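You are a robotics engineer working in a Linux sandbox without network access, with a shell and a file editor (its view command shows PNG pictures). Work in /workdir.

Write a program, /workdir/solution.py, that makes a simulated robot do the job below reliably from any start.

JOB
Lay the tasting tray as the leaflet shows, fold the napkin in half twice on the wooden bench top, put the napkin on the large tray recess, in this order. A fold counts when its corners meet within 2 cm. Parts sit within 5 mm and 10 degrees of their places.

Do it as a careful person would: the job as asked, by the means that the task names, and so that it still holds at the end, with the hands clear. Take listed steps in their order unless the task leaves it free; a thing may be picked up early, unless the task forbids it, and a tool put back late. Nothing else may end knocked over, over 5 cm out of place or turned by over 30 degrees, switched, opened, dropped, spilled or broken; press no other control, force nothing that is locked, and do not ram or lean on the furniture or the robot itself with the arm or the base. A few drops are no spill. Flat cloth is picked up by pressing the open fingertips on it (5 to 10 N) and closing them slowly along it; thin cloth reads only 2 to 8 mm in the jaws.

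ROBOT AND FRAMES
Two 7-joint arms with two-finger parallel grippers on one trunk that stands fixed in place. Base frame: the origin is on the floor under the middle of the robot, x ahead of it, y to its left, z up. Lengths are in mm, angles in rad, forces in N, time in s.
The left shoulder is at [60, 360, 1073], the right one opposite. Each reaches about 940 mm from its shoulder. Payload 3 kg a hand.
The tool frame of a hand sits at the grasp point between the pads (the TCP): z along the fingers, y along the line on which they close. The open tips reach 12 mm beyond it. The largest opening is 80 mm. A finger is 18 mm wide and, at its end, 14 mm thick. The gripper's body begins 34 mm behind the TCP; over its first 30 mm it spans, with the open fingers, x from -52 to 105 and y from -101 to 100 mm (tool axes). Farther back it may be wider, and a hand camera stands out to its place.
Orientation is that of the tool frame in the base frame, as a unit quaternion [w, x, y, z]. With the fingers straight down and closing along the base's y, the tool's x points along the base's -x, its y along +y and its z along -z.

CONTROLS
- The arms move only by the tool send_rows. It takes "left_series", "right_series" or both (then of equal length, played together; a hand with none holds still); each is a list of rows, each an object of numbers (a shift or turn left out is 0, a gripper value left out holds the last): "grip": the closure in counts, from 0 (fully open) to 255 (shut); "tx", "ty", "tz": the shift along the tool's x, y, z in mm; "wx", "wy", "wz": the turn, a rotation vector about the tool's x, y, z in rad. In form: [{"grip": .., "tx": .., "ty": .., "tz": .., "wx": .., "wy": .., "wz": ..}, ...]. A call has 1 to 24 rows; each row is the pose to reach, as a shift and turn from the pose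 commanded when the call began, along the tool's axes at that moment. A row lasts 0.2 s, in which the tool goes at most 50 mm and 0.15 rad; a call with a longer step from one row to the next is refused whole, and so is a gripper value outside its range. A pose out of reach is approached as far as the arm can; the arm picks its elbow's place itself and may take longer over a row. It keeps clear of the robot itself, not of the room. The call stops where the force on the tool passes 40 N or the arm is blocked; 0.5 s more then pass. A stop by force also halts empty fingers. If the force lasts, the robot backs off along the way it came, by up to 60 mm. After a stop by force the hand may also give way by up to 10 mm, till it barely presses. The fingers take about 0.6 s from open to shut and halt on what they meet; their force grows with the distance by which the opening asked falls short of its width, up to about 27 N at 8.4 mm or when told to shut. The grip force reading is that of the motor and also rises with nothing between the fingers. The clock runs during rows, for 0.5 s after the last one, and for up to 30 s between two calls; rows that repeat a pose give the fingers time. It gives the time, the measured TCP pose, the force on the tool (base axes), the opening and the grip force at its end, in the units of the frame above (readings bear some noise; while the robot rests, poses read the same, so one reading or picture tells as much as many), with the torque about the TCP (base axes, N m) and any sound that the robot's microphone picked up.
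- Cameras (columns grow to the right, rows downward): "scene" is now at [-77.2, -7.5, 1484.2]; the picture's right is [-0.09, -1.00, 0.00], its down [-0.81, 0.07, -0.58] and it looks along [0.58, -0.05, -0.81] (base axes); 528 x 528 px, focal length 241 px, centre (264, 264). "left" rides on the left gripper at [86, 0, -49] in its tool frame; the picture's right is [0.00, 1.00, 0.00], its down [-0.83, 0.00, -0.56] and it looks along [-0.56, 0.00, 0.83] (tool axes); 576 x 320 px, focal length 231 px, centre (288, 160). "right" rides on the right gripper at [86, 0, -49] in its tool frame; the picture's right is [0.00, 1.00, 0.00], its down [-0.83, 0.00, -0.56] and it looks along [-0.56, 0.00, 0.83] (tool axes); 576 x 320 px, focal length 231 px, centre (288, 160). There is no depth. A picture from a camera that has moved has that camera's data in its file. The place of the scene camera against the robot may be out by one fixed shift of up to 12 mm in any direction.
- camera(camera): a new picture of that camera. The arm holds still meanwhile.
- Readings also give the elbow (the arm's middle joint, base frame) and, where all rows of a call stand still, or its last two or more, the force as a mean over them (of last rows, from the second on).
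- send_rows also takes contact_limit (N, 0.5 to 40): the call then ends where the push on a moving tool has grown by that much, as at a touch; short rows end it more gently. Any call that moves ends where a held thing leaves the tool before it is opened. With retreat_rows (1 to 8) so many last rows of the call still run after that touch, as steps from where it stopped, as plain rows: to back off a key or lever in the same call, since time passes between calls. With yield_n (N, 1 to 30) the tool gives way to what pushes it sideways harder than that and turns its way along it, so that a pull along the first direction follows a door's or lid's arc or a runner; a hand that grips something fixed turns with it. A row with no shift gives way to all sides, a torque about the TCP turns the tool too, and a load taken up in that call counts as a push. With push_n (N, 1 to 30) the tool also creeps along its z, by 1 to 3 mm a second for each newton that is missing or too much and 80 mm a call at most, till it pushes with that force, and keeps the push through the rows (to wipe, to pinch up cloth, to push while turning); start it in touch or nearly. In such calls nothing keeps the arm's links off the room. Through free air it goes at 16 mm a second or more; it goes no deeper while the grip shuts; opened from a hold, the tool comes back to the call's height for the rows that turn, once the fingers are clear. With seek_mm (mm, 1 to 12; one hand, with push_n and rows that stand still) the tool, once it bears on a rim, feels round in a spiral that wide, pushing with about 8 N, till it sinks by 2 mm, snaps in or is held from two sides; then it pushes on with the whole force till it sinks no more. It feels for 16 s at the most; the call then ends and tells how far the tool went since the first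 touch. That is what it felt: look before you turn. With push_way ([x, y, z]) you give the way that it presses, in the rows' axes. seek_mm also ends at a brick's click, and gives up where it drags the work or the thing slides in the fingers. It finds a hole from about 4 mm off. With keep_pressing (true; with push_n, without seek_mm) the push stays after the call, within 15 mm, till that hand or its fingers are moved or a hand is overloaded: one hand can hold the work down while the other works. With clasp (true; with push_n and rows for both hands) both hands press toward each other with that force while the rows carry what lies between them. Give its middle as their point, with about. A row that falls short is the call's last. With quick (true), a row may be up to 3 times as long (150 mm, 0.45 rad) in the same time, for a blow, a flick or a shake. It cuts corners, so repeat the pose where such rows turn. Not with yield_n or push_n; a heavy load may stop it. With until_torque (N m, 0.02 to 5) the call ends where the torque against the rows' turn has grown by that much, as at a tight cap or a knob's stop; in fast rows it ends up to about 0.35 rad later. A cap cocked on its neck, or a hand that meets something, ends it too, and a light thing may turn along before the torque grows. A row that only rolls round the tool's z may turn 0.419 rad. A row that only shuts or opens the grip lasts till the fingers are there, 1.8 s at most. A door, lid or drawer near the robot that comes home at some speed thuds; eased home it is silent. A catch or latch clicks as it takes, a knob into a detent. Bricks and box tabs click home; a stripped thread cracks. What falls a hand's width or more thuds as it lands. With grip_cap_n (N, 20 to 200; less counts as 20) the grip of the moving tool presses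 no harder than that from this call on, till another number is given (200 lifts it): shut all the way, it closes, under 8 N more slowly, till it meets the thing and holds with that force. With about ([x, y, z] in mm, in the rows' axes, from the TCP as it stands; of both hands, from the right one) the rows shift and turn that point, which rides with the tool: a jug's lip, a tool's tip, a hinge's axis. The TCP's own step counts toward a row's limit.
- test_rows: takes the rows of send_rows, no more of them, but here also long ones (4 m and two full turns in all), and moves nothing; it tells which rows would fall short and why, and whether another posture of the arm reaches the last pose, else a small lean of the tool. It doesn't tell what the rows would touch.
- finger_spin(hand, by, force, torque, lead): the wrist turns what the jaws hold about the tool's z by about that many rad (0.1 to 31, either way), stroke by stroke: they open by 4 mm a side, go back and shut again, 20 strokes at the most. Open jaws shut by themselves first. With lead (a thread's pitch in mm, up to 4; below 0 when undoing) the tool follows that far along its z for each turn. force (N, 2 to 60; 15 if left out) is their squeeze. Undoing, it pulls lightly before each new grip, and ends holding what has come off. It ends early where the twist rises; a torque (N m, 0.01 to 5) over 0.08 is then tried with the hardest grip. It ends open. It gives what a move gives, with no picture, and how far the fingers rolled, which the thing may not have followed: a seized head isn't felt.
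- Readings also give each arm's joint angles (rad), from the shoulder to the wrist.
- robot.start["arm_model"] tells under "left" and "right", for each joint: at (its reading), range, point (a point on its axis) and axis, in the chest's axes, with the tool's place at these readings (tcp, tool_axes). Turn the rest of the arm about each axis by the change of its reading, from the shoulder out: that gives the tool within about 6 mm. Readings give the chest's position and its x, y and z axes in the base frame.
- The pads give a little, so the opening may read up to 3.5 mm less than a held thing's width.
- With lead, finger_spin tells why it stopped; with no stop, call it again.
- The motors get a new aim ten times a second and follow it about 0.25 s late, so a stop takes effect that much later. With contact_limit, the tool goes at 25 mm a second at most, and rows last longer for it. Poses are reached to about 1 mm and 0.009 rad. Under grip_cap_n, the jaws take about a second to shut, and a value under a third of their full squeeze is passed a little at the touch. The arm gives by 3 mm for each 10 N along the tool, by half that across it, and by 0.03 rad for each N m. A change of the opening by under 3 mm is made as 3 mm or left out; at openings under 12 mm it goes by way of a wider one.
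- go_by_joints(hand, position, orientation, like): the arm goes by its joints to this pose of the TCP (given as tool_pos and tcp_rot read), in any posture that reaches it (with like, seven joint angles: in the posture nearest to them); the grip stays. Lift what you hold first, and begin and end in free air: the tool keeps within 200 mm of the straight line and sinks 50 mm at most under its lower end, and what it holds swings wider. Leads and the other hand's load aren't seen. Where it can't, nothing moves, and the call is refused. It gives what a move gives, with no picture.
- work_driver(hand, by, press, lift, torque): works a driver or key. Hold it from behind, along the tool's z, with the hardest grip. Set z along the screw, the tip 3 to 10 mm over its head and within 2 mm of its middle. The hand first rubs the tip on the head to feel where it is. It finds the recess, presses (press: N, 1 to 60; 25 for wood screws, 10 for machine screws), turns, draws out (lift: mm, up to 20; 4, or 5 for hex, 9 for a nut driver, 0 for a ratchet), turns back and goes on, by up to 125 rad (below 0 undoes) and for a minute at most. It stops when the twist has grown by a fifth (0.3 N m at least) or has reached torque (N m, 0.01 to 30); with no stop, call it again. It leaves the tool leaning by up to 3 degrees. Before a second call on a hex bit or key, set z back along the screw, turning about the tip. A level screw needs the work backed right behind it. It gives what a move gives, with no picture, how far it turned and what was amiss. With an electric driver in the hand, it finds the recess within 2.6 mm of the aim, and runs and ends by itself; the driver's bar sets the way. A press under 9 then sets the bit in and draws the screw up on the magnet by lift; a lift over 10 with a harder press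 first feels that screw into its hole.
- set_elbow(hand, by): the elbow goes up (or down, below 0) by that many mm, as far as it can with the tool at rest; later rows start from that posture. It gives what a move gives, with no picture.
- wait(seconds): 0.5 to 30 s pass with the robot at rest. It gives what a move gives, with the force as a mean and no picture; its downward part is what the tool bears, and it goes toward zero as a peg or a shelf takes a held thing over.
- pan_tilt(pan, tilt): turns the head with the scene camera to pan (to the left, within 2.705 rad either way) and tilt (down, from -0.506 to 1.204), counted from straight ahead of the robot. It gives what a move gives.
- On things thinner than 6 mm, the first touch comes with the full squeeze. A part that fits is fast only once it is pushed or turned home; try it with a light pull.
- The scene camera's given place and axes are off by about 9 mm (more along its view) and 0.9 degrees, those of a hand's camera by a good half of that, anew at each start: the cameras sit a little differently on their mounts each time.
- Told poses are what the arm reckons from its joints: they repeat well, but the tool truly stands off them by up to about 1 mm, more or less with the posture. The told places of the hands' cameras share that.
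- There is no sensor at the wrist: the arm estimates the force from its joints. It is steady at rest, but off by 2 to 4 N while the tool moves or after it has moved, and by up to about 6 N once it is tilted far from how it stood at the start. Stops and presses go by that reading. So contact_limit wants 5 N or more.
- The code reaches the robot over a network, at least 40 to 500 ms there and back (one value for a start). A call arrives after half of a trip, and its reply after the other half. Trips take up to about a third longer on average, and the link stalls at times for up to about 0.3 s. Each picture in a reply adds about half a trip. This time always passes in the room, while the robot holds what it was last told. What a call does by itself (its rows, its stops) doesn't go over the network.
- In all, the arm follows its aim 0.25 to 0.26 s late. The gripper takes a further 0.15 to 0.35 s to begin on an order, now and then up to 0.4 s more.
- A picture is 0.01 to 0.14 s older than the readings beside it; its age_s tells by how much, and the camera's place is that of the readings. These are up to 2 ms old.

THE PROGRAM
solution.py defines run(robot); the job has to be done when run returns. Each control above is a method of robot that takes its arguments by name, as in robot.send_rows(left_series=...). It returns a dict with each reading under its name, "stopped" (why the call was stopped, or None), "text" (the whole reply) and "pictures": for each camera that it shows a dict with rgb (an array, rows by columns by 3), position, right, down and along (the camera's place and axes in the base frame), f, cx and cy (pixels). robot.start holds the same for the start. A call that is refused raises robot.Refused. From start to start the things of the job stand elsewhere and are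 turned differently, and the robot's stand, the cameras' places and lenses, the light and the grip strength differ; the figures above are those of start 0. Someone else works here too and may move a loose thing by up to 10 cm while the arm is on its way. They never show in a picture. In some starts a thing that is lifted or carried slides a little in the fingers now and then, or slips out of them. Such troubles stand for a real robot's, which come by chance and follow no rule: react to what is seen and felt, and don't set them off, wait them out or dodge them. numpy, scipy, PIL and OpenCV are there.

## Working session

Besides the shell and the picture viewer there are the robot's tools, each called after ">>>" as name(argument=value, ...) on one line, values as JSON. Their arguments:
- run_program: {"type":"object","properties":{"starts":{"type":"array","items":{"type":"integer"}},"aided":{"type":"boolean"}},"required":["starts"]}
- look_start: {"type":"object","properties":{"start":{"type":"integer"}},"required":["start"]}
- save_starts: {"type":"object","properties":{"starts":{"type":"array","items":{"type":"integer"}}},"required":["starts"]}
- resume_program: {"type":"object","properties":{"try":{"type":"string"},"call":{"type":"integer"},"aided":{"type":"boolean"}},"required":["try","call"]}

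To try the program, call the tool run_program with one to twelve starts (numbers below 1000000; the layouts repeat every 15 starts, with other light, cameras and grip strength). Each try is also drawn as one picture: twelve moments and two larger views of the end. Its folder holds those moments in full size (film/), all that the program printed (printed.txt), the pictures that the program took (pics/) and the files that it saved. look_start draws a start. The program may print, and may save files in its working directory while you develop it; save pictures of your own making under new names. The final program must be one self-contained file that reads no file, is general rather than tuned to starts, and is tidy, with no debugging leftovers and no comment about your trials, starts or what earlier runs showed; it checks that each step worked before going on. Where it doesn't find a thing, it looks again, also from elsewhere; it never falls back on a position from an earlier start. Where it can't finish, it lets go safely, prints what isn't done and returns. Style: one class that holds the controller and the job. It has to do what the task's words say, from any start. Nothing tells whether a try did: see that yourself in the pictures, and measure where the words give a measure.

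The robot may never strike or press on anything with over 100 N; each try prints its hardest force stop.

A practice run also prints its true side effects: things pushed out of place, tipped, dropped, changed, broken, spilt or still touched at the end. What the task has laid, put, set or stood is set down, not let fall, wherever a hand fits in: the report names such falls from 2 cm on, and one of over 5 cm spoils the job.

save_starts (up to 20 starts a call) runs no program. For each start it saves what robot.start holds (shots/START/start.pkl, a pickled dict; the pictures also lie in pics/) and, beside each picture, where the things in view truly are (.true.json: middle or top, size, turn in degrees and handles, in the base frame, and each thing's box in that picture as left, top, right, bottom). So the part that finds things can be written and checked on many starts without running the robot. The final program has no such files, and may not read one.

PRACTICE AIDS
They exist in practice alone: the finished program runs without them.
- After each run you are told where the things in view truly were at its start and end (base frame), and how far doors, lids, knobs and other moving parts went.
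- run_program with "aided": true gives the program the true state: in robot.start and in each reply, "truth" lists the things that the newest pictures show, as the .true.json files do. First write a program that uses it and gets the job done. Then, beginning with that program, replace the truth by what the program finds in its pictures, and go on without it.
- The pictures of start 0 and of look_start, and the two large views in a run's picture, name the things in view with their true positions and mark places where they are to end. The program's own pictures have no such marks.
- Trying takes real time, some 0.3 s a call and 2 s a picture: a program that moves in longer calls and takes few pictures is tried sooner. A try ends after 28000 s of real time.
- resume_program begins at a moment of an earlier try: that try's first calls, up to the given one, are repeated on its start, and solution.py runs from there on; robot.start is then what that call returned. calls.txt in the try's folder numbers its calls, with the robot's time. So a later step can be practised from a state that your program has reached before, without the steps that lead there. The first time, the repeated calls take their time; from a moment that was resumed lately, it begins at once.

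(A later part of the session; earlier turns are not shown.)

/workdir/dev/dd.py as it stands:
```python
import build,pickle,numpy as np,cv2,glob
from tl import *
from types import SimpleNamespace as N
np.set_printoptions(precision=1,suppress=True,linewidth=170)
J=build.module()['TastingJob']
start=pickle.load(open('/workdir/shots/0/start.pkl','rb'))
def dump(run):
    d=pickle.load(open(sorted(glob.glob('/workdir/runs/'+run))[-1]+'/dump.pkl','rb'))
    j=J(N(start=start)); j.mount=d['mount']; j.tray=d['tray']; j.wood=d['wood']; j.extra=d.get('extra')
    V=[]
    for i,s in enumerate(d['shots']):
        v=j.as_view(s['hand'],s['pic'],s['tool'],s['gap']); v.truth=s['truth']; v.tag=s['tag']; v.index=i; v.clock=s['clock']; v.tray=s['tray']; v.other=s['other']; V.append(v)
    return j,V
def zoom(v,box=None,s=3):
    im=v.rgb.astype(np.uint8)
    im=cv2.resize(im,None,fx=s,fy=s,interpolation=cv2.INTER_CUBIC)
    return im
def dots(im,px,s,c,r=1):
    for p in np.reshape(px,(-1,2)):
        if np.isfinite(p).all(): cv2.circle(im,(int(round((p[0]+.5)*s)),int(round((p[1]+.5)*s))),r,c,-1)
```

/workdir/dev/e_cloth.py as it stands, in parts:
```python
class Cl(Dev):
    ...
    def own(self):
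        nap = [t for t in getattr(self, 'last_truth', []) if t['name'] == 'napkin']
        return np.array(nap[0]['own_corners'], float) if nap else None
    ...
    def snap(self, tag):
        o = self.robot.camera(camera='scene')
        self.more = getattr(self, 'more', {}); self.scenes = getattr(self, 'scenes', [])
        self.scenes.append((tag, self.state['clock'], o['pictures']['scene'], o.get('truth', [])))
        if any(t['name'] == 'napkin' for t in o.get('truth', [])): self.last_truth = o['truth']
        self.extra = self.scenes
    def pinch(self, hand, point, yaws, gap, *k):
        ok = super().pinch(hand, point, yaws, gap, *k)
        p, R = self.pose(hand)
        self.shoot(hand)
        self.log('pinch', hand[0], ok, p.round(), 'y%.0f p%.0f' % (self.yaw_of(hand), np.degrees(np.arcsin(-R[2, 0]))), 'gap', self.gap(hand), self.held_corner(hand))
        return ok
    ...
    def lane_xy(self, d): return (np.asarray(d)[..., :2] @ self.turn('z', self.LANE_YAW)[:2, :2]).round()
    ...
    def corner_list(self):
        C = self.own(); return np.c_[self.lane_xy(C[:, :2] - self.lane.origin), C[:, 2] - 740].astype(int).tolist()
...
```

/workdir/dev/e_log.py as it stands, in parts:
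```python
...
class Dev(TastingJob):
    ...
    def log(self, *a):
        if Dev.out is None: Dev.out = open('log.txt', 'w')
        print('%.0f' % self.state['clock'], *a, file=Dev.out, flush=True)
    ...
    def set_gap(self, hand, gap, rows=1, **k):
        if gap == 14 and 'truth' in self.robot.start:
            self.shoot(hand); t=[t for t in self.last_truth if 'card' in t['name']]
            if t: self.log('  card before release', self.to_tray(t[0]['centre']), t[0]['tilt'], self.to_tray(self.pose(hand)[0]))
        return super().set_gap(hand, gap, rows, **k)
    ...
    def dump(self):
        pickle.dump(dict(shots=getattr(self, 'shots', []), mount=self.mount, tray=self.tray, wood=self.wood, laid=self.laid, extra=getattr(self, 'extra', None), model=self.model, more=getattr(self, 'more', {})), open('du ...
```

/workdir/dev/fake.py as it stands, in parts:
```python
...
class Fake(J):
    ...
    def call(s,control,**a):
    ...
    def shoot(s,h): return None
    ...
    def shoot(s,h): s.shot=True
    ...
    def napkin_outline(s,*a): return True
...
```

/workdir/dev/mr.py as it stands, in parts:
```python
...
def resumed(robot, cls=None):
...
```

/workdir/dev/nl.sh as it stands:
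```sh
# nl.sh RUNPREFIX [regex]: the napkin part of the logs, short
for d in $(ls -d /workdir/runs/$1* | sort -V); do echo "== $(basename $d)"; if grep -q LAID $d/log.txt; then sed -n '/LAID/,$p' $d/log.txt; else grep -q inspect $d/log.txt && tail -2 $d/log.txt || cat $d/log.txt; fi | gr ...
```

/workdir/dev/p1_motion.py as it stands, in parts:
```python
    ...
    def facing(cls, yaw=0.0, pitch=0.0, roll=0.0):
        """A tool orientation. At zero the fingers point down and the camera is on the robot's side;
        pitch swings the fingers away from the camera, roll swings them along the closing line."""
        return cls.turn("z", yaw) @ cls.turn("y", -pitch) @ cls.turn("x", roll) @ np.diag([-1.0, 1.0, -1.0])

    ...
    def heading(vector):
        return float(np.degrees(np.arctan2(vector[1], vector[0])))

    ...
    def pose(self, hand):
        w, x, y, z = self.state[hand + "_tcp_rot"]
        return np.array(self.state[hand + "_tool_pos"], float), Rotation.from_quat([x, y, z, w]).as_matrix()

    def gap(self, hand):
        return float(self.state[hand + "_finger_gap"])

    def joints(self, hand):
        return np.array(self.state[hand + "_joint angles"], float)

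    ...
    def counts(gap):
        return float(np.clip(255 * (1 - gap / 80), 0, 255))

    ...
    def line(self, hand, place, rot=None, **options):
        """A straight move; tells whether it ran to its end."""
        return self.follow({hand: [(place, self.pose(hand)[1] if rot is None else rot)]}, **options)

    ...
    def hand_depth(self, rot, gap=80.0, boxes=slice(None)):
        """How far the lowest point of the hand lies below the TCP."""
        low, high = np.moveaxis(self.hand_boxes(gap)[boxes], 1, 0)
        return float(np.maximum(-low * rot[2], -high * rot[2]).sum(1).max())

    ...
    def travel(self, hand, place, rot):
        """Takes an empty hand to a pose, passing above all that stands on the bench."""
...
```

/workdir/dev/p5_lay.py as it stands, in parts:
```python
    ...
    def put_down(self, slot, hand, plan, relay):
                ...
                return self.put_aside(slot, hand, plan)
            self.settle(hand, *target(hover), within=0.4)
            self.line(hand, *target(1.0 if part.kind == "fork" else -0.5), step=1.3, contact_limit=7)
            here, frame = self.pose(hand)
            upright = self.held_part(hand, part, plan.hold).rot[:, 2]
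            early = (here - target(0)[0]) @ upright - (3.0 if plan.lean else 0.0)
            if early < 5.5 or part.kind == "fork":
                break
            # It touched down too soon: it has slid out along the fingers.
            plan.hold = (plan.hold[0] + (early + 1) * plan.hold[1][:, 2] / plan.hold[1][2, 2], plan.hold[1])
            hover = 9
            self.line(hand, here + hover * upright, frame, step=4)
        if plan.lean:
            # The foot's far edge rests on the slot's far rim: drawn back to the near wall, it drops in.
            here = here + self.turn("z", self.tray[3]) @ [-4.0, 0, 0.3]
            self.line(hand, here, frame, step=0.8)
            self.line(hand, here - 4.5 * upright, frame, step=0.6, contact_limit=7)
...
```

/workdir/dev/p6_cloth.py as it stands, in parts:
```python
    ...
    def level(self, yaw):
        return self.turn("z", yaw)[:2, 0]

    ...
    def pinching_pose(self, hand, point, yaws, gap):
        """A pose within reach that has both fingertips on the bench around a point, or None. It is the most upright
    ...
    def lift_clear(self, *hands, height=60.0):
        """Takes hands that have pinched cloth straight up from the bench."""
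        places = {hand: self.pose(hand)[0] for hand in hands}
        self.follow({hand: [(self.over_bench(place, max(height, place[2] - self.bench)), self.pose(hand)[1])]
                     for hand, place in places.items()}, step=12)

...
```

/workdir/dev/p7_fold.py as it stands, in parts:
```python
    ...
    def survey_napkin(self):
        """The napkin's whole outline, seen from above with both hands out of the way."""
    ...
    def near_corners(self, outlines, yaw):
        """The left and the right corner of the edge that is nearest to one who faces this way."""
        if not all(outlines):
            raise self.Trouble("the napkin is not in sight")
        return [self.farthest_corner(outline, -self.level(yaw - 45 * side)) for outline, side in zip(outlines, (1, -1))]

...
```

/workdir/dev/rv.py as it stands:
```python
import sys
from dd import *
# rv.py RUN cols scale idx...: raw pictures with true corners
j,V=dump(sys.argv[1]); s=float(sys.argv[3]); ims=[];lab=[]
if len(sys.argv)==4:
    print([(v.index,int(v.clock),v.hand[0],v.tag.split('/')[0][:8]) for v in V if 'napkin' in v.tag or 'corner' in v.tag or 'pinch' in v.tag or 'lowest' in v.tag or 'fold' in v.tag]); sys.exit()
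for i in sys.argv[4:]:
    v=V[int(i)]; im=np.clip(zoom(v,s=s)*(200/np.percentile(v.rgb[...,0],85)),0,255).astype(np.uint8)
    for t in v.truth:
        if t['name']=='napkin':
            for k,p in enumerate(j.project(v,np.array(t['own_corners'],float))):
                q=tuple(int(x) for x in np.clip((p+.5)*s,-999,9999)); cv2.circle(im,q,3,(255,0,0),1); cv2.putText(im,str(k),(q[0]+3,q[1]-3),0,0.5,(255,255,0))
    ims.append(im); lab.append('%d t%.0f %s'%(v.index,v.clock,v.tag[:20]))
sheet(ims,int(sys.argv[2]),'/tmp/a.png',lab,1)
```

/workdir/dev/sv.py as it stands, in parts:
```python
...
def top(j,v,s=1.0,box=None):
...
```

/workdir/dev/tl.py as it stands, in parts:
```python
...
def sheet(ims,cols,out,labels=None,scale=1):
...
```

```bash
cd /workdir/dev && bash nl.sh 032 "pinch l|STEP second|STEP carry|pinch r" 120 | grep -A2 -E "^==|STEP second" | grep -E "^==|STEP|pinch" | grep -B1 -A1 -E "STEP second" | grep -v "^--"; for s in 3 8; do echo == $s; cut -c1-200 ../runs/032_start$s/log.txt | grep -v "^ *File\|^    " | tail -32; done
```

```text
250 pinch l True [746. 224. 753.] y-24 p-0 gap 1.9 c3@11 c1@73
572 STEP second_fold
588 pinch l True [794. 232. 754.] y-36 p0 gap 3.0 c2@131 c3@138
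304 pinch l True [721. 109. 753.] y-8 p0 gap 2.0 c3@12 c1@27
828 STEP second_fold
849 pinch l True [799. 132. 754.] y-24 p0 gap 6.1 c1@131 c2@145
273 pinch l True [689. 75. 753.] y-4 p0 gap 2.0 c3@13 c1@41
555 STEP second_fold
575 pinch l True [810. 109. 753.] y-38 p0 gap 6.2 c3@149 c2@151
434 pinch l True [680. 260. 752.] y-18 p0 gap 2.0 c2@21 c0@88
546 STEP second_fold
560 pinch l True [808. 213. 752.] y-23 p0 gap 2.7 c3@140 c2@140
297 pinch l True [705. 174. 753.] y-19 p0 gap 2.2 c0@19 c2@48
381 STEP second_fold
403 pinch l True [798. 179. 754.] y-30 p1 gap 6.5 c0@136 c1@138
262 pinch l True [663. 142. 752.] y-3 p0 gap 2.1 c0@19 c2@89
338 STEP second_fold
358 pinch l True [802. 154. 753.] y-33 p0 gap 4.2 c1@127 c0@137
315 pinch l True [719. 137. 753.] y-7 p0 gap 2.1 c3@14 c1@16
422 STEP second_fold
436 pinch l True [773. 191. 754.] y-31 p1 gap 10.8 c3@141 c0@145
== 3
121   route raspberry 52 top 34  cpu 0.4
129   carried raspberry 38.8 err [-0.6 -0.   6.7] yaw -0 tilt 0/0
137   STOP row 18 (right hand): F changed by as mu z [(778.7, [0.0, -1.0, 1.2])]
147   HOLD changed raspberry [0.1 0.  5. ] [-1.3  0.  14.7]
152 seated raspberry True [-2.4  0.   1.4] 0.90 err [ 0.1  1.2 -0.6] yaw -0 tilt 0/3
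162 inspect card [617.8 234.6 777.9] 0.95 err [-0.   0.5  0.5] yaw 0 tilt 0/2
182 pick card right True cost 1.0 [ 0.   0.4 10.2] pitch -8 lean 17 gap 1.8 20.3
182   route card 69 top 19  cpu 0.6
194   carried card 1.8 err [-2.9 -4.7 10.4] yaw -2 tilt 18/17
200   STOP row 13 (right hand): F changed by as mu z [(816.2, [-1.2, -0.6, -0.7])]
205   STOP row 8 (right hand): F changed by as muc z [(816.2, [-1.3, -1.0, -1.1])]
209   card before release [ 66.1 -98.3  43. ] 18 [  58.5 -102.4   67.6]
216   HOLD changed card [ 0.   0.4 10.2] [-0.  -2.4 30.2]
225 seated card False [-1.5  0.1 -1. ] 0.20 err [   1.7 -111.    -6.6] yaw -7 tilt 6/15
234 search card
245 inspect card [ 888.7 -306.6  790. ] 0.79 err [ 0.9  1.  -1.4] yaw 0 tilt 6/5
264 pick card right True cost 12.0 [0.  0.2 9.3] pitch 0 lean 17 gap 1.8 20.0
264   route card 12 top 19  cpu 0.5
267   SHORT {'right': (array([ 872.9, -323.4,  806.9]), array([ 872.3, -415.9,  832.8]), array([ 0. ,  1.4,  0. ,  0.4, -0. ,  1.2, -1.4]))}
267   carried card 1.8 err [ 0.5  0.4 -1.8] yaw 0 tilt 6/3
267 TROUBLE the card did not get to its place in the fingers
268   STOP row 3 (right hand): F changed by as muc z [(801.1, [-1.0, -0.3, 0.4])]
282 inspect card [ 880.2 -334.6  783.5] 0.63 err [ 6.1 -6.6 -7.9] yaw -0 tilt 0/0
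300 pick card right True cost 17.2 [-0.  -0.9 22.1] pitch 0 lean 17 gap 1.8 19.5
300   route card 10 top 50 HIGH cpu 0.5
303   carried card 1.8 err [ 2.2 -5.7 -9.4] yaw 0 tilt 17/17
316   card before release [ 66.  -94.7  40. ] 17 [  60.7 -101.    55.9]
329 seated card False [-5.6  2.7 -0.5] 0.31 err [-44.2   4.7  27.7] yaw 4 tilt 106/4
338 search card
364 Traceback (most recent call last):
<run_path>.TastingJob.Trouble: the card is not in sight

== 8
32 search card
45 inspect lemon [597.1  25.3 761.7] 0.92 err [ 0.1 -0.7 -1.3] yaw -1 tilt 0/2
70 pick lemon right True cost 0.0 [0.  1.1 6.4] pitch 0 lean 0 gap 39.5 20.4
70   route lemon 38 top 34  cpu 0.4
78   carried lemon 39.5 err [-0.3 -0.5 -1.5] yaw -0 tilt 0/0
98 seated lemon True [-0.1  0.3  0.8] 0.94 err [-0.9 -1.  -0.1] yaw -0 tilt 0/0
112 inspect raspberry [691.9 210.6 756.1] 0.86 err [-0.1 -0.4 -1.9] yaw -1 tilt 0/4
142 pick raspberry left True cost 9.5 [-0.7  0.   6.5] pitch 24 lean 0 gap 39.2 17.9
142   route raspberry 39 top 37  cpu 0.5
149   SHORT {'left': (array([717.3,  -2.3, 798. ]), array([ 734.9, -139.4,  798.6]), array([ 1.2,  1.2, -1. ,  1.5,  1.5,  0.8,  2.1]))}
149   carried raspberry 39.2 err [-0.2  0.2 -0.5] yaw -0 tilt 0/0
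149 TROUBLE the raspberry did not get to its place in the fingers
152   STOP row 6 (left hand): F changed by as much z [(777.0, [1.7, 2.2, -0.6])]
154   SHORT {'left': (array([717. ,  -1.1, 810.3]), array([717.7,  -1.5, 869.4]), array([ 1.3,  1.2, -1. ,  1.5,  1.6,  0.8,  2.1]))}
157   SHORT {'left': (array([717. ,  -1.9, 818.8]), array([716.8,  -1.4, 874.5]), array([ 1.3,  1.2, -1. ,  1.5,  1.5,  0.8,  2.1]))}
178 inspect raspberry [711.8   6.5 766.1] 0.98 err [-0.2 -1.5 -0.9] yaw -0 tilt 22/25
181 pick raspberry right False cost 0.0 [0. 0. 6.] pitch 0 lean 0 gap 80.1 0.1
196 inspect raspberry [711.9   6.8 765.7] 0.98 err [-0.1 -1.2 -1.3] yaw -0 tilt 22/24
198 pick raspberry right False cost 0.0 [0. 0. 6.] pitch 0 lean 0 gap 80.1 0.0
213 inspect raspberry [712.5   6.7 766.4] 0.97 err [ 0.5 -1.3 -0.6] yaw -0 tilt 22/25
216 pick raspberry right False cost 0.0 [0. 0. 6.] pitch 0 lean 0 gap 80.1 0.0
230 inspect raspberry [711.8   6.9 766.1] 0.98 err [-0.2 -1.1 -0.9] yaw -1 tilt 22/24
233 pick raspberry right False cost 0.0 [0. 0. 6.] pitch 0 lean 0 gap 80.1 0.1
248 inspect raspberry [712.    6.6 766.3] 0.98 err [-0.  -1.4 -0.7] yaw -0 tilt 22/25
250 pick raspberry right False cost 0.0 [0. 0. 6.] pitch 0 lean 0 gap 80.1 0.0
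265 inspect raspberry [712.2   6.7 766.5] 0.97 err [ 0.2 -1.3 -0.5] yaw -1 tilt 22/26
268 pick raspberry right False cost 0.0 [0. 0. 6.] pitch 0 lean 0 gap 80.1 0.1
268 Traceback (most recent call last):
<run_path>.TastingJob.Trouble: the raspberry does not sit in its place
```

```bash
cd /workdir/dev && cat > f2v.py <<'E'
import sys,glob,re
from sv import *
# f2v.py RUNPREFIX scale: survey pictures at which a fold was judged, zoomed on the napkin
ims=[];lab=[]
for d in sorted(glob.glob('/workdir/runs/'+sys.argv[1]+'*'),key=lambda s:int(s.split('start')[-1].split('_')[0])):
    name=d.split('/')[-1]; T=[int(l.split()[0]) for l in open(d+'/log.txt') if 'MARK folded' in l]
    if not T: continue
    j,V=dump(name)
    for t in T:
        v=min(V,key=lambda v:abs(v.clock-t)); o=j.napkin_outline(v); c=o.points.mean(0)
        ims.append(top(j,v,float(sys.argv[2]),(c[0]-170,c[0]+170,c[1]-180,c[1]+180))); lab.append('%s t%d'%(name[9:],t))
sheet(ims,4,'/tmp/a.png',lab,1)
E
python3 f2v.py 032 1.0
```

```text
(no output)
```

View /tmp/a.png

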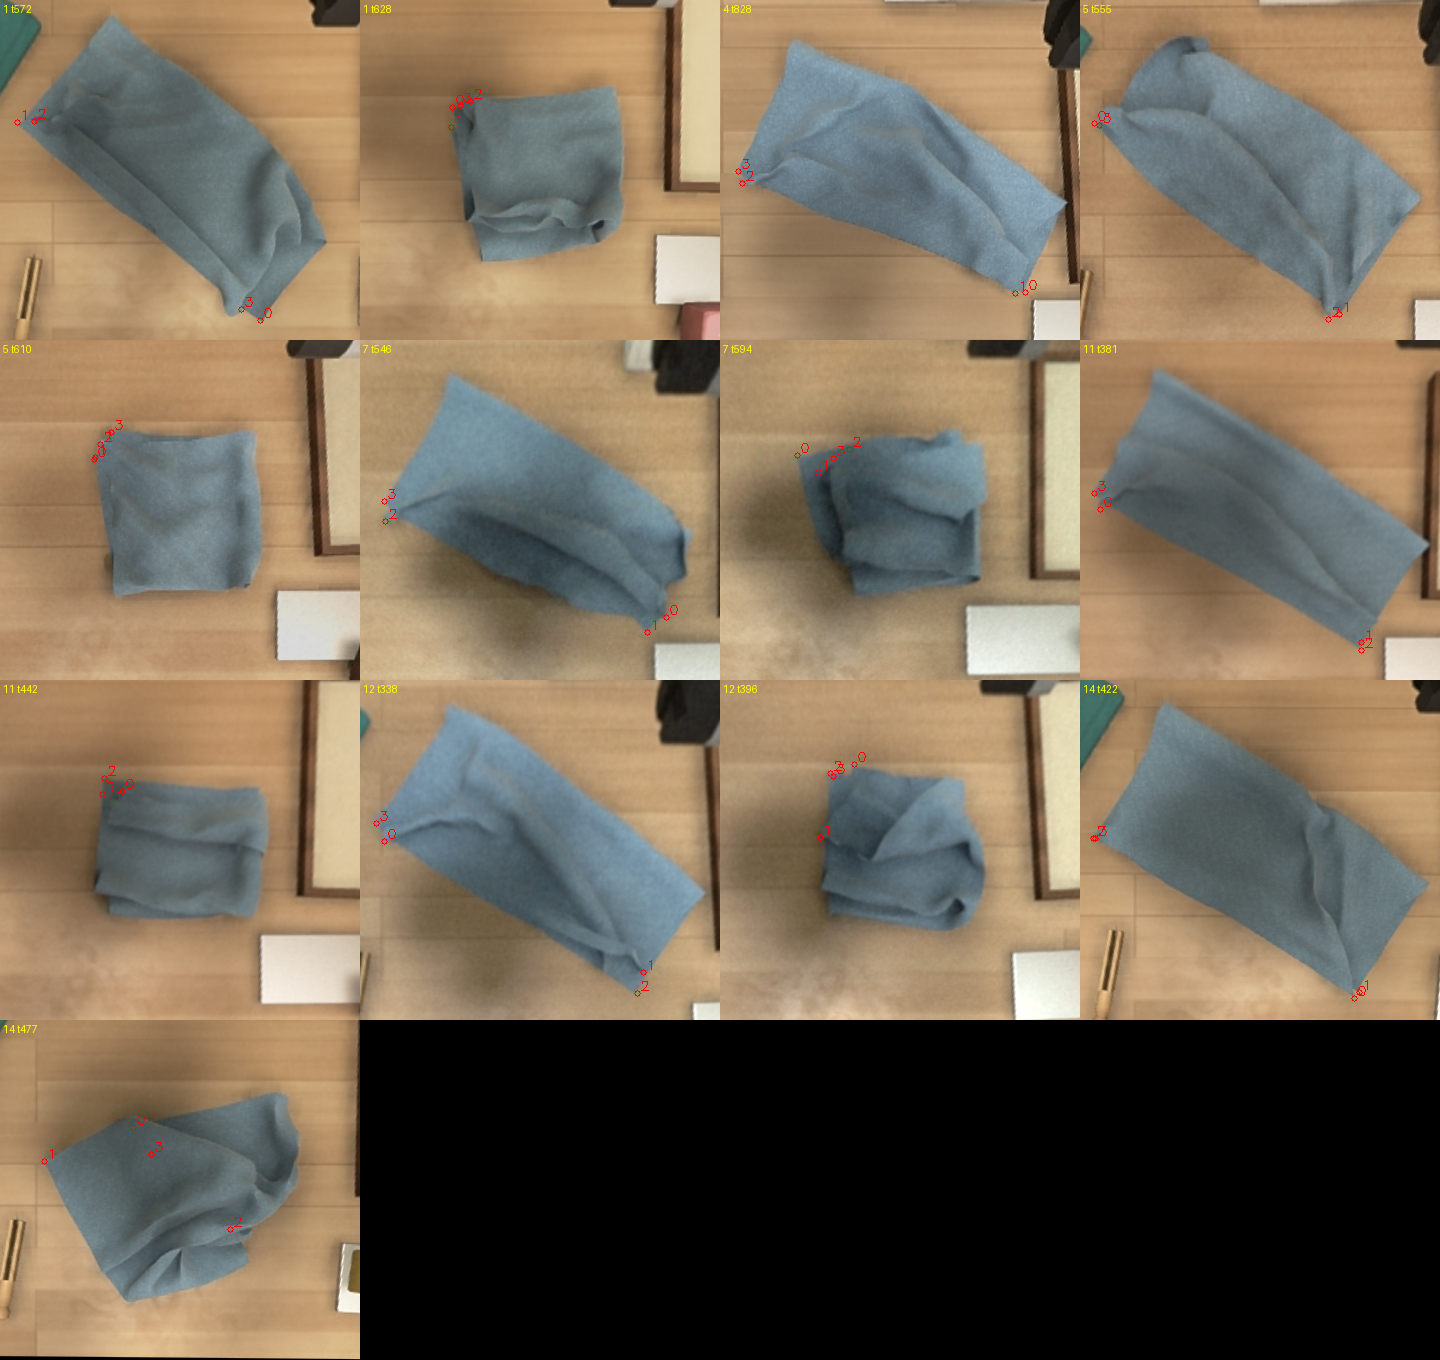

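```bash
cd /workdir/dev && cat hs.py; bash nl.sh 032 "stretch|hung" 70 | awk '/^==/{printf "\n%s: ",$2} /stretch/{printf "%s->%s/%s  ",$3,$5,$7}'; echo; python3 rv.py 032_start12 1 1
```

```text
import sys,glob,pickle
from dd import *
# hs.py RUN cols size [i j ...]: crops of the scene pictures taken while the napkin hangs
def crop(pic,truth,size):
    pos=np.array(pic['position']); A=np.array([pic[k] for k in('right','down','along')])
    pr=lambda p:(lambda l:np.array([pic['cx'],pic['cy']])+pic['f']*l[...,:2]/l[...,2:])((np.array(p,float)-pos)@A.T)
    t=[t for t in truth if t['name']=='napkin']
    if not t: return np.zeros((size,size,3),np.uint8)
    C=pr(t[0]['own_corners']); c=(C.max(0)+C.min(0))/2; h=70; s=size/(2*h)
    M=np.array([[s,0,size/2-s*c[0]],[0,s,size/2-s*c[1]]])
    im=cv2.warpAffine(np.asarray(pic['rgb'])[...,:3].astype(np.uint8),M,(size,size),flags=cv2.INTER_CUBIC)
    for k,p in enumerate(C): 
        q=tuple(int(v) for v in (p-c)*s+size/2); cv2.circle(im,q,2,(255,0,0),-1); cv2.putText(im,str(k),(q[0]+3,q[1]-3),0,0.45,(255,255,0))
    return im
if __name__=='__main__':
    ims=[];lab=[]
    for name in sys.argv[1].split(','):
        D=pickle.load(open('/workdir/runs/%s/dump.pkl'%name,'rb'))
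        for i,(tag,clock,pic,truth) in enumerate(D['extra']):
            if len(sys.argv)<=4 or str(i) in sys.argv[4:]: ims.append(crop(pic,truth,int(sys.argv[3]))); lab.append('%s %d t%.0f'%(name[9:],i,clock))
    sheet(ims,int(sys.argv[2]),'/tmp/a.png',lab,1); print(len(ims))

032_start0: 294->366/384  222->274/310  288->368/378  224->233/310  171->226/262  223->252/310  210->290/301  221->264/310  
032_start1: 260->340/350  220->261/310  214->276/304  222->257/310  
032_start3: 
032_start4: 291->370/381  222->239/310  214->276/304  221->239/310  279->358/368  221->269/310  
032_start5: 270->348/359  223->252/310  197->278/287  221->263/310  
032_start7: 233->312/322  221->293/310  123->169/209  223->229/310  187->240/276  
032_start8: 
032_start11: 317->397/408  223->250/310  264->344/354  222->246/310  269->349/359  222->258/310  
032_start12: 270->350/361  222->251/310  
032_start14: 268->346/357  220->249/310  293->371/382  222->242/310  253->331/343  223->221/310  
[(24, 153, 'l', 'survey_n'), (25, 155, 'l', 'survey_n'), (26, 177, 'l', 'pinch'), (30, 205, 'r', 'catch_ti'), (31, 248, 'l', 'see_corn'), (32, 262, 'l', 'pinch'), (33, 284, 'l', 'trailing'), (34, 284, 'r', 'trailing'), (35, 296, 'r', 'see_corn'), (36, 309, 'r', 'pinch'), (37, 316, 'l', 'trailing'), (38, 316, 'r', 'trailing'), (39, 338, 'l', 'survey_n'), (40, 357, 'l', 'pinch'), (41, 396, 'l', 'survey_n'), (42, 413, 'r', 'pinch'), (43, 425, 'l', 'carry_na'), (44, 428, 'l', 'carry_na')]
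```

```bash
cd /workdir/dev && python3 rv.py 032_start12 2 1.1 32 36 33 34 37 38
```

```text
(no output)
```

View /tmp/a.png

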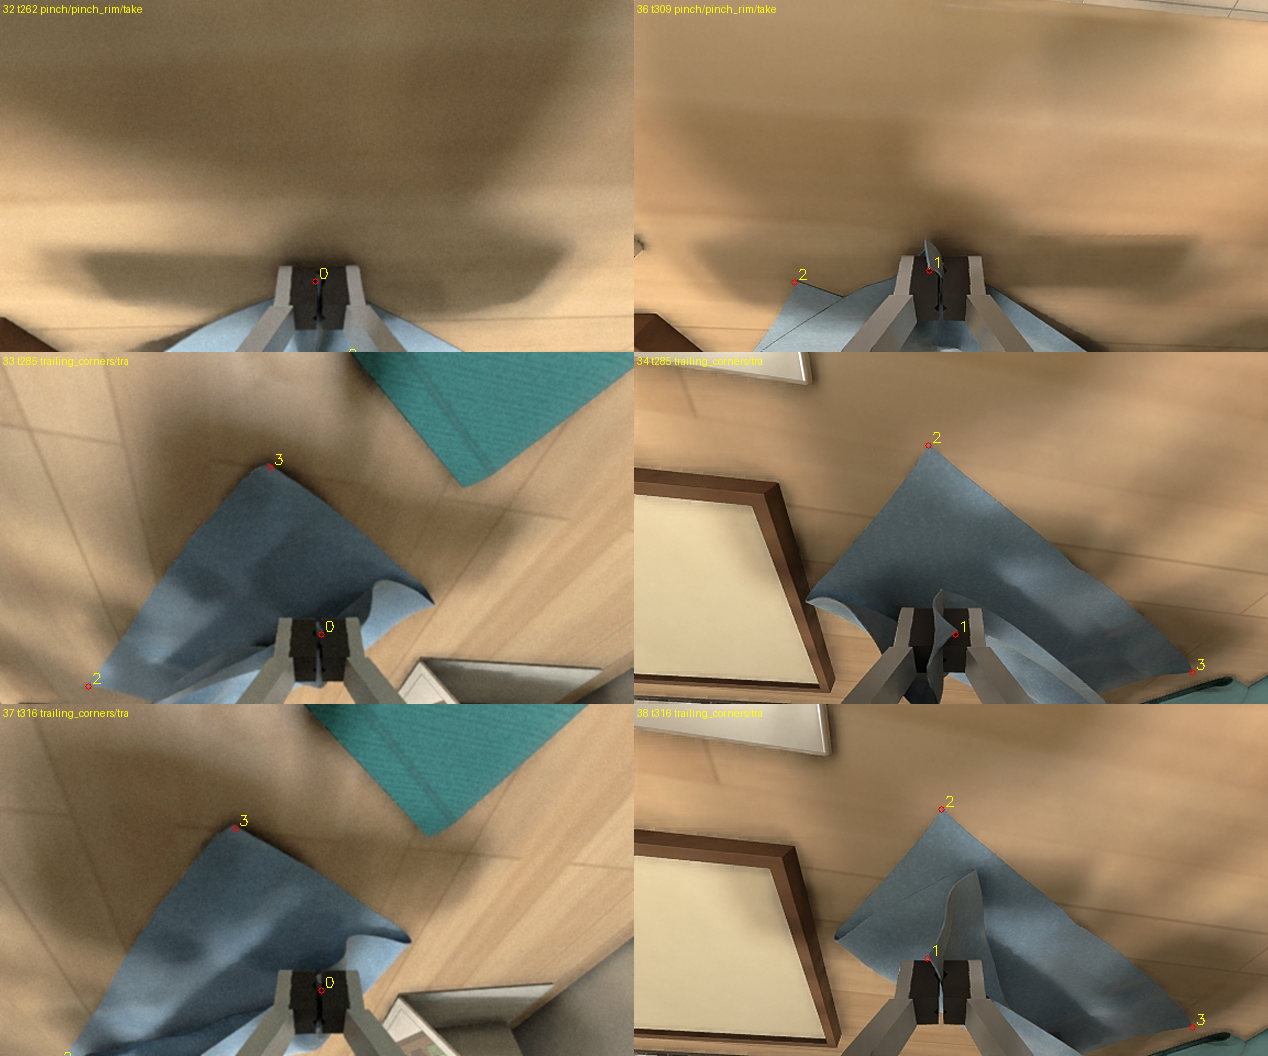

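```bash
cd /workdir/dev && cat mr.py; cat e_m.py; cat mv.py; sed -n 1,98p p2_vision.py | grep -n "def look_at" -A22; nproc; free -g | head -2
```

```text
# mr.py MARKER e_x.py RUN... : dev build for resume_program at the (last) log line of each RUN that holds MARKER (RUN@call gives the call)
import sys,pickle,base64,glob,build,os,re
S=[]
for run in sys.argv[3:]:
    run,*at=run.split('@')
    d='/workdir/runs/'+run
    D=pickle.load(open(d+'/dump.pkl','rb')); D.pop('shots'); D.pop('extra',None)
    calls=[(int(l.split()[0]),float(l.split()[1]),l.split()[3]) for l in open(d+'/calls.txt') if l[0].isdigit()]
    if at: c=[x for x in calls if x[0]==int(at[0])][0]
    else:
        t=float([l for l in open(d+'/log.txt') if re.search(sys.argv[1],l)][-1].split()[0])
        c=[x for x in calls if x[1]<t+0.9][-1]
    S.append((c[1],D)); print(run,c)
src=build.source().rstrip('\n')+'\n'+open('e_log.py').read()+open('e_cloth.py').read()+'''
import base64
def resumed(robot, cls=None):
    S = pickle.loads(base64.b64decode(%r))
    D = min(S, key=lambda s: abs(s[0] - robot.start['clock']))[1]
    robot.start.setdefault('arm_model', D['model'])
    j = (cls or Cl)(robot)
    j.mount, j.tray, j.wood, j.laid = D['mount'], D['tray'], D['wood'], D['laid']
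    j.more = dict(D.get('more', {}))
    for k, v in j.more.items(): setattr(j, k, v)
    return j
'''%base64.b64encode(pickle.dumps(S)).decode()+open(sys.argv[2]).read()
open('/workdir/solution.py','w').write(src); compile(src,'s','exec')


def rel(j, tag, look=None):
    j.snap(tag); C = j.own()
    D = np.linalg.norm(C[:, None] - C, axis=-1)[np.triu_indices(4, 1)]
    j.log('MARK', tag, (C - j.pose('left')[0]).round().tolist(), 'pairs', D.round(), 'gap', j.gap('left'))

def pinch(self, hand, point, yaw, gap, force, per=6):
    place, rot = self.pinching_pose(hand, point, (yaw,), gap)
    self.set_gap(hand, gap)
    self.travel(hand, place + 50 * self.UP, rot); self.line(hand, place + 24 * self.UP, rot, step=12)
    self.line(hand, place - 6 * self.UP, rot, step=1.6, contact_limit=6)
    self.call("send_rows", **{hand + "_series": [{}] * 8}, push_n=force)
    rows = [{}, {}] + [{"grip": self.counts(g)} for g in np.linspace(gap, 0, int(gap / per) + 1)]
    self.call("send_rows", **{hand + "_series": rows}, push_n=force)

def run(robot):
    j = resumed(robot)
    j.lane = Record(origin=j.more['lane'], yaw=j.LANE_YAW); j.brink = Record(origin=j.more['brink'], yaw=0.0)
    try:
        o = j.survey_napkin(); j.is_folded(o, 300.0)
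        strip = j.rectangle(o)
        yaw = j.wrap(strip.yaw - 90, 180)
        pinch(j, 'left', strip.middle, yaw, 78, 10); rel(j, 'pinched')
        j.lift_clear('left')
        j.lead(10, left=[(strip.middle, 190, yaw)])
        end = np.array([745, j.from_tray((0, 212 + 80, 0))[1]]); w = j.level(-90)
        j.lead(18, left=[(end - 260 * w, 175, 0)]); j.call('wait', seconds=1.0); rel(j, 'front')
        j.lead(12, left=[(end - 230 * w, 145, 0), (end - 160 * w, 118, 0)]); rel(j, 'brush')
        j.lead(12, left=[(end - 30 * w, 35, 0), (end, 20, 0)]); rel(j, 'laid')
        j.release('left')
        o = j.survey_napkin(); j.is_folded(o, 150.0)
        sq = j.rectangle(o); yaw = j.wrap(sq.yaw, 90) - 90
        reach = (o.points - sq.middle) @ j.level(yaw); side = (o.points - sq.middle) @ j.level(yaw + 90)
        tip = sq.middle + reach[np.abs(side) < 12].max() * j.level(yaw)
        j.take_turn('right')
        j.pinch('right', tip - 9 * j.level(yaw), (yaw,), 36)
        def st(tag):
            j.snap(tag); C = j.own(); D = np.linalg.norm(C[:, None] - C, axis=-1)[np.triu_indices(4, 1)]
            j.log('MARK', tag, j.to_tray(j.pose('right')[0]).round(), j.to_tray(C).round().tolist(), 'pairs', D.round())
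        st('pinched')
        j.lift_clear('right', height=42)
        T = lambda x, y: j.from_tray((x, y, 0))[:2]; ty = j.tray[3] - 90
        j.lead(8, right=[(T(15, 175), 42, ty + 20)]); st('leg1')
        j.lead(8, right=[(T(3, 80), 40, ty)]); st('leg2')
        j.look_at('left', j.from_tray((0, 170, 0)), 300, -60, 15, (0, 10, 20))
        j.lead(8, right=[(T(0, 36), 28, ty)]); st('leg3')
        j.release('right'); st('released')
        j.final()
    except Exception:
        j.log(traceback.format_exc())
    j.dump()
import sys
from dd import *
import sv
# mv.py RUN: side shots (right camera) and the last survey
ims=[];lab=[]
for run in sys.argv[1:]:
    j,V=dump(run)
    for v in V:
        if v.hand=='right':
            im=np.clip(v.rgb*(200/np.percentile(v.rgb[...,0],85)),0,255).astype(np.uint8)[::-1,::-1][:,128:448]; ims.append(cv2.resize(im,(420,420))); lab.append(str(v.index))
    for v in [v for v in V if 'survey' in v.tag][1:]:
        ims.append(sv.top(j,v,1.0,(530,950,j.tray[1]+170,j.tray[1]+590))); lab.append(run)
sheet(ims,4,'/tmp/a.png',lab,1)
61:    def look_at(self, hand, target, distance, yaw=0.0, pitch=0.0, nearby=(0,)):
62-        """A picture of a point from a distance, from the first of the nearby pitches within reach, or None."""
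63-        for extra in nearby:
64-            rot = self.facing(yaw, pitch + extra)
65-            place = np.asarray(target, float) - rot @ (self.CAMERA_IN_TOOL + distance * np.array([-0.56, 0.0, 0.83]))
66-            if self.travel(hand, place, rot):
67-                return self.shoot(hand)
68-        return None
69-
70-    @staticmethod
71-    def grid(low, high, cell, height):
72-        """Level points in rows along x and columns along y."""
73-        xs, ys = np.arange(low[0], high[0], cell), np.arange(low[1], high[1], cell)
74-        return np.stack(np.broadcast_arrays(xs[:, None], ys[None, :], height), -1).astype(float)
75-
76-    def edge_offsets(self, view, pixels, normals, reach, image, sign):
77-        """How far along each normal the image has its steepest step, and how steep that is.
78-        sign 1 wants it brighter along the normal, -1 darker and 0 takes any change of colour."""
79-        steps = np.arange(-reach - 1, reach + 1.25, 0.5)
80-        along = np.array([-1.0, 0.0, 1.0])[:, None, None, None] * normals[:, None, ::-1] * [1, -1]
81-        line = pixels[:, None] + steps[:, None] * normals[:, None]
82-        profile = self.sample(image, line + along).mean(0)
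83-        slope = profile[:, 2:] - profile[:, :-2]
2
               total        used        free      shared  buff/cache   available
Mem:               3           0           3           0           0           3
```

```bash
cd /workdir/dev && cat > e_u.py <<'E'


def st(j, tag, hand='left'):
    j.snap(tag); C = j.own(); p = j.pose(hand)[0]
    j.log('MARK', tag, 'tcp', j.lane_xy(p[:2] - j.lane.origin), round(p[2] - 740), 'gap', j.gap(hand), j.corner_list())

def touch(j, hand, limit=6):
    p, R = j.pose(hand); z = j.bench + j.hand_depth(R, j.gap(hand), slice(2, None))
    j.line(hand, np.r_[p[:2], z + 10], R, step=10)
    j.line(hand, np.r_[p[:2], z - 6], R, step=1.6, contact_limit=limit)

def unpinch(j, hand, gap, force=6):
    touch(j, hand)
    rows = [{}] * 3 + [{"grip": j.counts(g)} for g in np.linspace(8, gap, int(gap / 6))] + [{}] * 2
    j.call("send_rows", **{hand + "_series": rows}, push_n=force)
    j.line(hand, j.pose(hand)[0] + 50 * j.UP, step=12)

def slide(j, hand, point, yaw, shift, gap=0):
    place, rot = j.pinching_pose(hand, point, (yaw,), gap)
    j.set_gap(hand, gap); j.travel(hand, place + 40 * j.UP, rot); touch(j, hand, 5)
    j.line(hand, j.pose(hand)[0] + np.r_[shift, 0], step=3)
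    j.line(hand, j.pose(hand)[0] + 50 * j.UP, step=12)

def run(robot):
    j = resumed(robot)
    j.lane = Record(origin=j.more['lane'], yaw=j.LANE_YAW); j.brink = Record(origin=j.more['brink'], yaw=0.0)
    A, B = j.level(j.LANE_YAW), j.level(j.LANE_YAW + 90)
    try:
        o = j.survey_napkin(); st(j, 'begin')
        l, r = j.near_corners([o] * 2, j.LANE_YAW)
        slide(j, 'left', l.tip + 35 * l.inward, j.LANE_YAW - 45, -12 * A); st(j, 'slid out')
        slide(j, 'left', l.tip + 30 * l.inward, j.LANE_YAW - 45, 12 * A); st(j, 'slid in')
        slide(j, 'left', l.tip + 30 * l.inward, j.LANE_YAW - 45, 10 * B); st(j, 'slid left')
        slide(j, 'left', l.tip + 30 * l.inward, j.LANE_YAW - 45, -10 * B); st(j, 'slid right')
        o = j.survey_napkin(); l, r = j.near_corners([o] * 2, j.LANE_YAW)
        j.pinch('left', l.tip + 22 * l.inward, (j.heading(l.inward),), 44); st(j, 'pinched across')
        p = j.pose('left')[0]; j.lift_clear('left', height=70); st(j, 'lifted')
        unpinch(j, 'left', 44); st(j, 'unpinched')
        j.pinch('left', r.tip + 30 * r.inward, (j.heading(r.inward) - 90,), 36); st(j, 'pinched along')
        j.lift_clear('left', height=70); st(j, 'lifted'); j.shoot('left')
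        unpinch(j, 'left', 36); st(j, 'unpinched')
        o = j.survey_napkin()
        # reasons for falling short
        j.set_gap('right', 80)
        j.travel('left', np.array([790, 400, 800.]), j.facing(-80)); 
        j.travel('right', np.array([600, 60, 890.]), j.facing(-5, -15))
        for goal in ([610, 177, 885], [610, 260, 885], [540, 177, 885]):
            p, R = j.pose('right'); v = R.T @ (np.array(goal) - p)
            t = robot.test_rows(right_series=[dict(tx=v[0] * k, ty=v[1] * k, tz=v[2] * k) for k in np.linspace(0, 1, 9)[1:]])
            j.log('TEST', goal, j.joints('right'), j.joints('left'), t['text'][:400].replace('\n', ' | '), list(t))
    except Exception:
        j.log(traceback.format_exc())
    j.dump()
E
python3 mr.py x e_u.py 027_start14@221
```

```text
027_start14 (221, 444.5, 'camera')
```

>>> resume_program(try="027_start14", call=221, aided=true)

```text
start 14: the program ran to its end; ended at 569 s after 80 calls; force stops 0; side effects: none; picture: runs/033_start14/film.png
truly, at the start (base frame, mm): tasting tray middle [822.0, -214.0, 747.0], turned -91.0 degrees; flavour card middle [611.0, 154.0, 773.0], turned -65.0 degrees; iced petit four middle [639.0, -12.0, 763.0], turned 83.0 degrees; iced petit four middle [681.0, 148.0, 758.0], turned -133.0 degrees; iced petit four middle [632.0, -202.0, 763.0], turned -91.0 degrees; iced petit four middle [627.0, -99.0, 763.0], turned -96.0 degrees; cake fork middle [665.0, -389.0, 746.0], turned 13.0 degrees; cake fork middle [602.0, -406.0, 746.0], turned -169.0 degrees; napkin middle [806.0, 206.0, 757.0], its own corners [[786.0, 296.0, 742.0], [765.0, 223.0, 741.0], [828.0, 71.0, 741.0], [899.0, 263.0, 741.0]], 31% lying open; wooden bench top top [874.0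, 320.0, 740.0], turned -90.0 degrees; large tray recess top [824.0, -112.0, 749.0], turned -91.0 degrees; sample plate middle [624.0, -137.0, 743.0], turned -94.0 degrees; clothes peg middle [642.0, 345.0, 748.0], turned -10.0 degrees
truly, at the end (base frame, mm): tasting tray middle [822.0, -214.0, 747.0], turned -91.0 degrees; flavour card middle [899.0, -316.0, 782.0], turned -91.0 degrees; iced petit four middle [639.0, -12.0, 763.0], turned 83.0 degrees; iced petit four middle [632.0, -202.0, 763.0], turned -91.0 degrees; iced petit four middle [627.0, -99.0, 763.0], turned -96.0 degrees; cake fork middle [665.0, -389.0, 746.0], turned 13.0 degrees; cake fork middle [602.0, -406.0, 746.0], turned -169.0 degrees; napkin middle [744.0, 197.0, 743.0], its own corners [[591.0, 121.0, 741.0], [595.0, 128.0, 741.0], [778.0, 364.0, 742.0], [789.0, 357.0, 741.0]], 49% lying open; wooden bench top top [874.0, 320.0, 740.0], turned -90.0 degrees; large tray recess top [824.0, -112.0, 749.0], turned -91.0 degrees; clothes peg middle [642.0, 345.0, 748.0], turned -10.0 degrees; teal t-shirt middle [819.0, 590.0, 742.0], its own corners (two of the hem, then the upper outer ends) [[587.0, 756.0, 742.0], [587.0, 423.0, 742.0], [933.0, 337.0, 743.0], [933.0, 842.0, 743.0]], the middle of its top edge [1021.0, 590.0, 742.0], 100% lying open; sample plate middle [624.0, -137.0, 743.0], turned -94.0 degrees
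```

```bash
cd /workdir/dev; grep -E "MARK|TEST|Error|Trouble|SHORT|corner" ../runs/033_start14/log.txt | sed 's/, /,/g' | cut -c1-520; python3 sv.py 033 3 1.0 survey
```

```text
447 MARK begin tcp [54. 14.] 290 gap 80.1 [[10,-149,1],[12,-144,2],[21,157,1],[29,162,1]]
447 corner [786. 349.] -80 open 87 blunt 1 True True c3@3
447 corner [595. 108.] 7 open 90 blunt 2 True True c0@3
462 MARK slid out tcp [ 44. 134.] 64 gap 0.0 [[11,-151,1],[13,-146,2],[11,161,2],[18,162,1]]
472 MARK slid in tcp [ 63. 139.] 64 gap 0.0 [[10,-150,1],[12,-145,2],[23,164,2],[30,163,1]]
481 MARK slid left tcp [ 52. 148.] 65 gap 0.0 [[8,-143,1],[9,-139,2],[24,173,1],[32,173,1]]
490 MARK slid right tcp [ 51. 128.] 64 gap 0.0 [[8,-143,1],[9,-139,2],[24,167,2],[31,166,1]]
496 corner [788. 353.] -83 open 91 blunt 0 True True c3@2
496 corner [596. 115.] 7 open 90 blunt 2 True True c0@2
513 MARK pinched across tcp [ 46. 148.] 14 gap 2.4 [[3,-132,1],[2,-126,2],[31,173,4],[37,171,1]]
515 MARK lifted tcp [ 46. 147.] 64 gap 2.4 [[3,-132,1],[-5,-120,1],[31,173,54],[31,172,1]]
526 MARK unpinched tcp [ 45. 147.] 60 gap 43.5 [[3,-133,1],[-4,-121,1],[18,164,3],[25,165,1]]
541 MARK pinched along tcp [  33. -121.] 14 gap 2.1 [[10,-129,0],[4,-124,1],[21,167,3],[28,168,1]]
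543 MARK lifted tcp [  32. -121.] 65 gap 2.1 [[-1,-136,1],[4,-124,51],[16,166,2],[28,168,1]]
554 MARK unpinched tcp [  32. -121.] 61 gap 36.0 [[1,-139,1],[1,-131,1],[15,167,2],[28,168,1]]
568 TEST [610,177,885] [0.6 0.7 0.1 1.4 0.1 1.2 0.7] [-0.1  0.9  0.   1.4 -0.   0.8 -1.4] every row is in reach ['stopped','text','every row is in reach','truth','pictures']
568 TEST [610,260,885] [0.6 0.7 0.1 1.4 0.1 1.2 0.7] [-0.1  0.9  0.   1.4 -0.   0.8 -1.4] right hand would fall short: row 6,7,8 (row 6: the arm is stretched; short by 27.0 mm and 0.0 rad; no clear posture reaches the last pose from here) ['stopped','text','right hand would fall short','truth','pictures']
568 TEST [540,177,885] [0.6 0.7 0.1 1.4 0.1 1.2 0.7] [-0.1  0.9  0.   1.4 -0.   0.8 -1.4] every row is in reach ['stopped','text','every row is in reach','truth','pictures']
3
```

View /tmp/a.png

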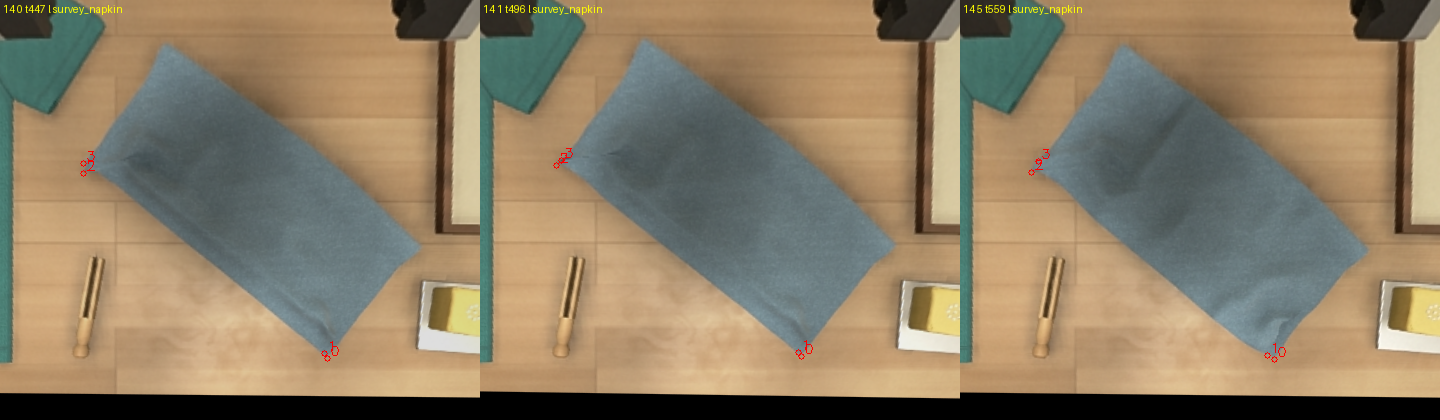

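```bash
cd /workdir/dev
cat > e_ul.py <<'E'


def st(j, tag, hand='left'):
    j.snap(tag); C = j.own(); p = j.pose(hand)[0]
    D = np.linalg.norm(C[:, None] - C, axis=-1)[np.triu_indices(4, 1)]
    j.log('MARK', tag, 'tcp', j.lane_xy(p[:2] - j.lane.origin), round(p[2] - 740), 'gap', j.gap(hand), j.corner_list(), D.round() if D.max() < 120 else '')

def touch(j, hand, limit=6):
    p, R = j.pose(hand); z = j.bench + j.hand_depth(R, j.gap(hand), slice(2, None))
    j.line(hand, np.r_[p[:2], z + 10], R, step=10)
    j.line(hand, np.r_[p[:2], z - 6], R, step=1.6, contact_limit=limit)

def unpinch(j, hand, gap, force=6):
    touch(j, hand)
    rows = [{}] * 3 + [{"grip": j.counts(g)} for g in np.linspace(8, gap, int(gap / 6))] + [{}] * 2
    j.call("send_rows", **{hand + "_series": rows}, push_n=force)
    j.line(hand, j.pose(hand)[0] + 50 * j.UP, step=12)

def begin(robot):
    j = resumed(robot)
    j.lane = Record(origin=j.more['lane'], yaw=j.LANE_YAW); j.brink = Record(origin=j.more['brink'], yaw=0.0)
    return j

def stacks(j):
    C = j.own()[:, :2]; order = np.argsort(C @ j.level(55)); r, l = C[order[:2]].mean(0), C[order[2:]].mean(0)
    yaw = j.heading(l - r) - 90
    return l, r, yaw, j.level(yaw), j.level(yaw + 90)
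E
cat e_ul.py - > e_u.py <<'E'

def run(robot):
    j = begin(robot)
    try:
        st(j, 'begin')
        for gap, force, inset in ((44, 10, 30), (60, 7, 38), (60, 10, 38), (50, 10, 20), (78, 10, 47)):
            l, r, yaw, A, B = stacks(j)
            j.pinch('left', l + 55 * A - inset * B, (yaw,), gap, force)
            j.lift_clear('left', height=70); st(j, 'lifted %d %d %d' % (gap, force, inset)); j.shoot('left')
            unpinch(j, 'left', gap); st(j, '   unpinched'); j.shoot('left')
    except Exception:
        j.log(traceback.format_exc())
    j.dump()
E
python3 mr.py x e_u.py 027_start14@221
```

```text
027_start14 (221, 444.5, 'camera')
```

>>> resume_program(try="027_start14", call=221, aided=true)

```text
start 14: the program ran to its end; ended at 597 s after 77 calls; force stops 0; side effects: none; picture: runs/034_start14/film.png
truly, at the start (base frame, mm): tasting tray middle [822.0, -214.0, 747.0], turned -91.0 degrees; flavour card middle [611.0, 154.0, 773.0], turned -65.0 degrees; iced petit four middle [639.0, -12.0, 763.0], turned 83.0 degrees; iced petit four middle [681.0, 148.0, 758.0], turned -133.0 degrees; iced petit four middle [632.0, -202.0, 763.0], turned -91.0 degrees; iced petit four middle [627.0, -99.0, 763.0], turned -96.0 degrees; cake fork middle [665.0, -389.0, 746.0], turned 13.0 degrees; cake fork middle [602.0, -406.0, 746.0], turned -169.0 degrees; napkin middle [806.0, 206.0, 757.0], its own corners [[786.0, 296.0, 742.0], [765.0, 223.0, 741.0], [828.0, 71.0, 741.0], [899.0, 263.0, 741.0]], 31% lying open; wooden bench top top [874.0, 320.0, 740.0], turned -90.0 degrees; large tray recess top [824.0, -112.0, 749.0], turned -91.0 degrees; sample plate middle [624.0, -137.0, 743.0], turned -94.0 degrees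; clothes peg middle [642.0, 345.0, 748.0], turned -10.0 degrees
truly, at the end (base frame, mm): tasting tray middle [822.0, -214.0, 747.0], turned -91.0 degrees; flavour card middle [899.0, -316.0, 782.0], turned -91.0 degrees; iced petit four middle [639.0, -12.0, 763.0], turned 83.0 degrees; iced petit four middle [832.0, -324.0, 767.0], turned -1.0 degrees; iced petit four middle [632.0, -202.0, 763.0], turned -91.0 degrees; iced petit four middle [627.0, -99.0, 763.0], turned -96.0 degrees; cake fork middle [665.0, -389.0, 746.0], turned 13.0 degrees; cake fork middle [602.0, -406.0, 746.0], turned -169.0 degrees; napkin middle [763.0, 221.0, 746.0], its own corners [[622.0, 152.0, 741.0], [623.0, 164.0, 741.0], [757.0, 357.0, 744.0], [779.0, 353.0, 741.0]], 41% lying open; wooden bench top top [874.0, 320.0, 740.0], turned -90.0 degrees; large tray recess top [824.0, -112.0, 749.0], turned -91.0 degrees; clothes peg middle [642.0, 345.0, 748.0], turned -10.0 degrees; teal t-shirt middle [819.0, 590.0, 742.0], its own corners (two of the hem, then the upper outer ends) [[587.0, 756.0, 742.0], [587.0, 423.0, 742.0], [933.0, 337.0, 743.0], [933.0, 842.0, 743.0]], the middle of its top edge [1021.0, 590.0, 742.0], 100% lying open
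```

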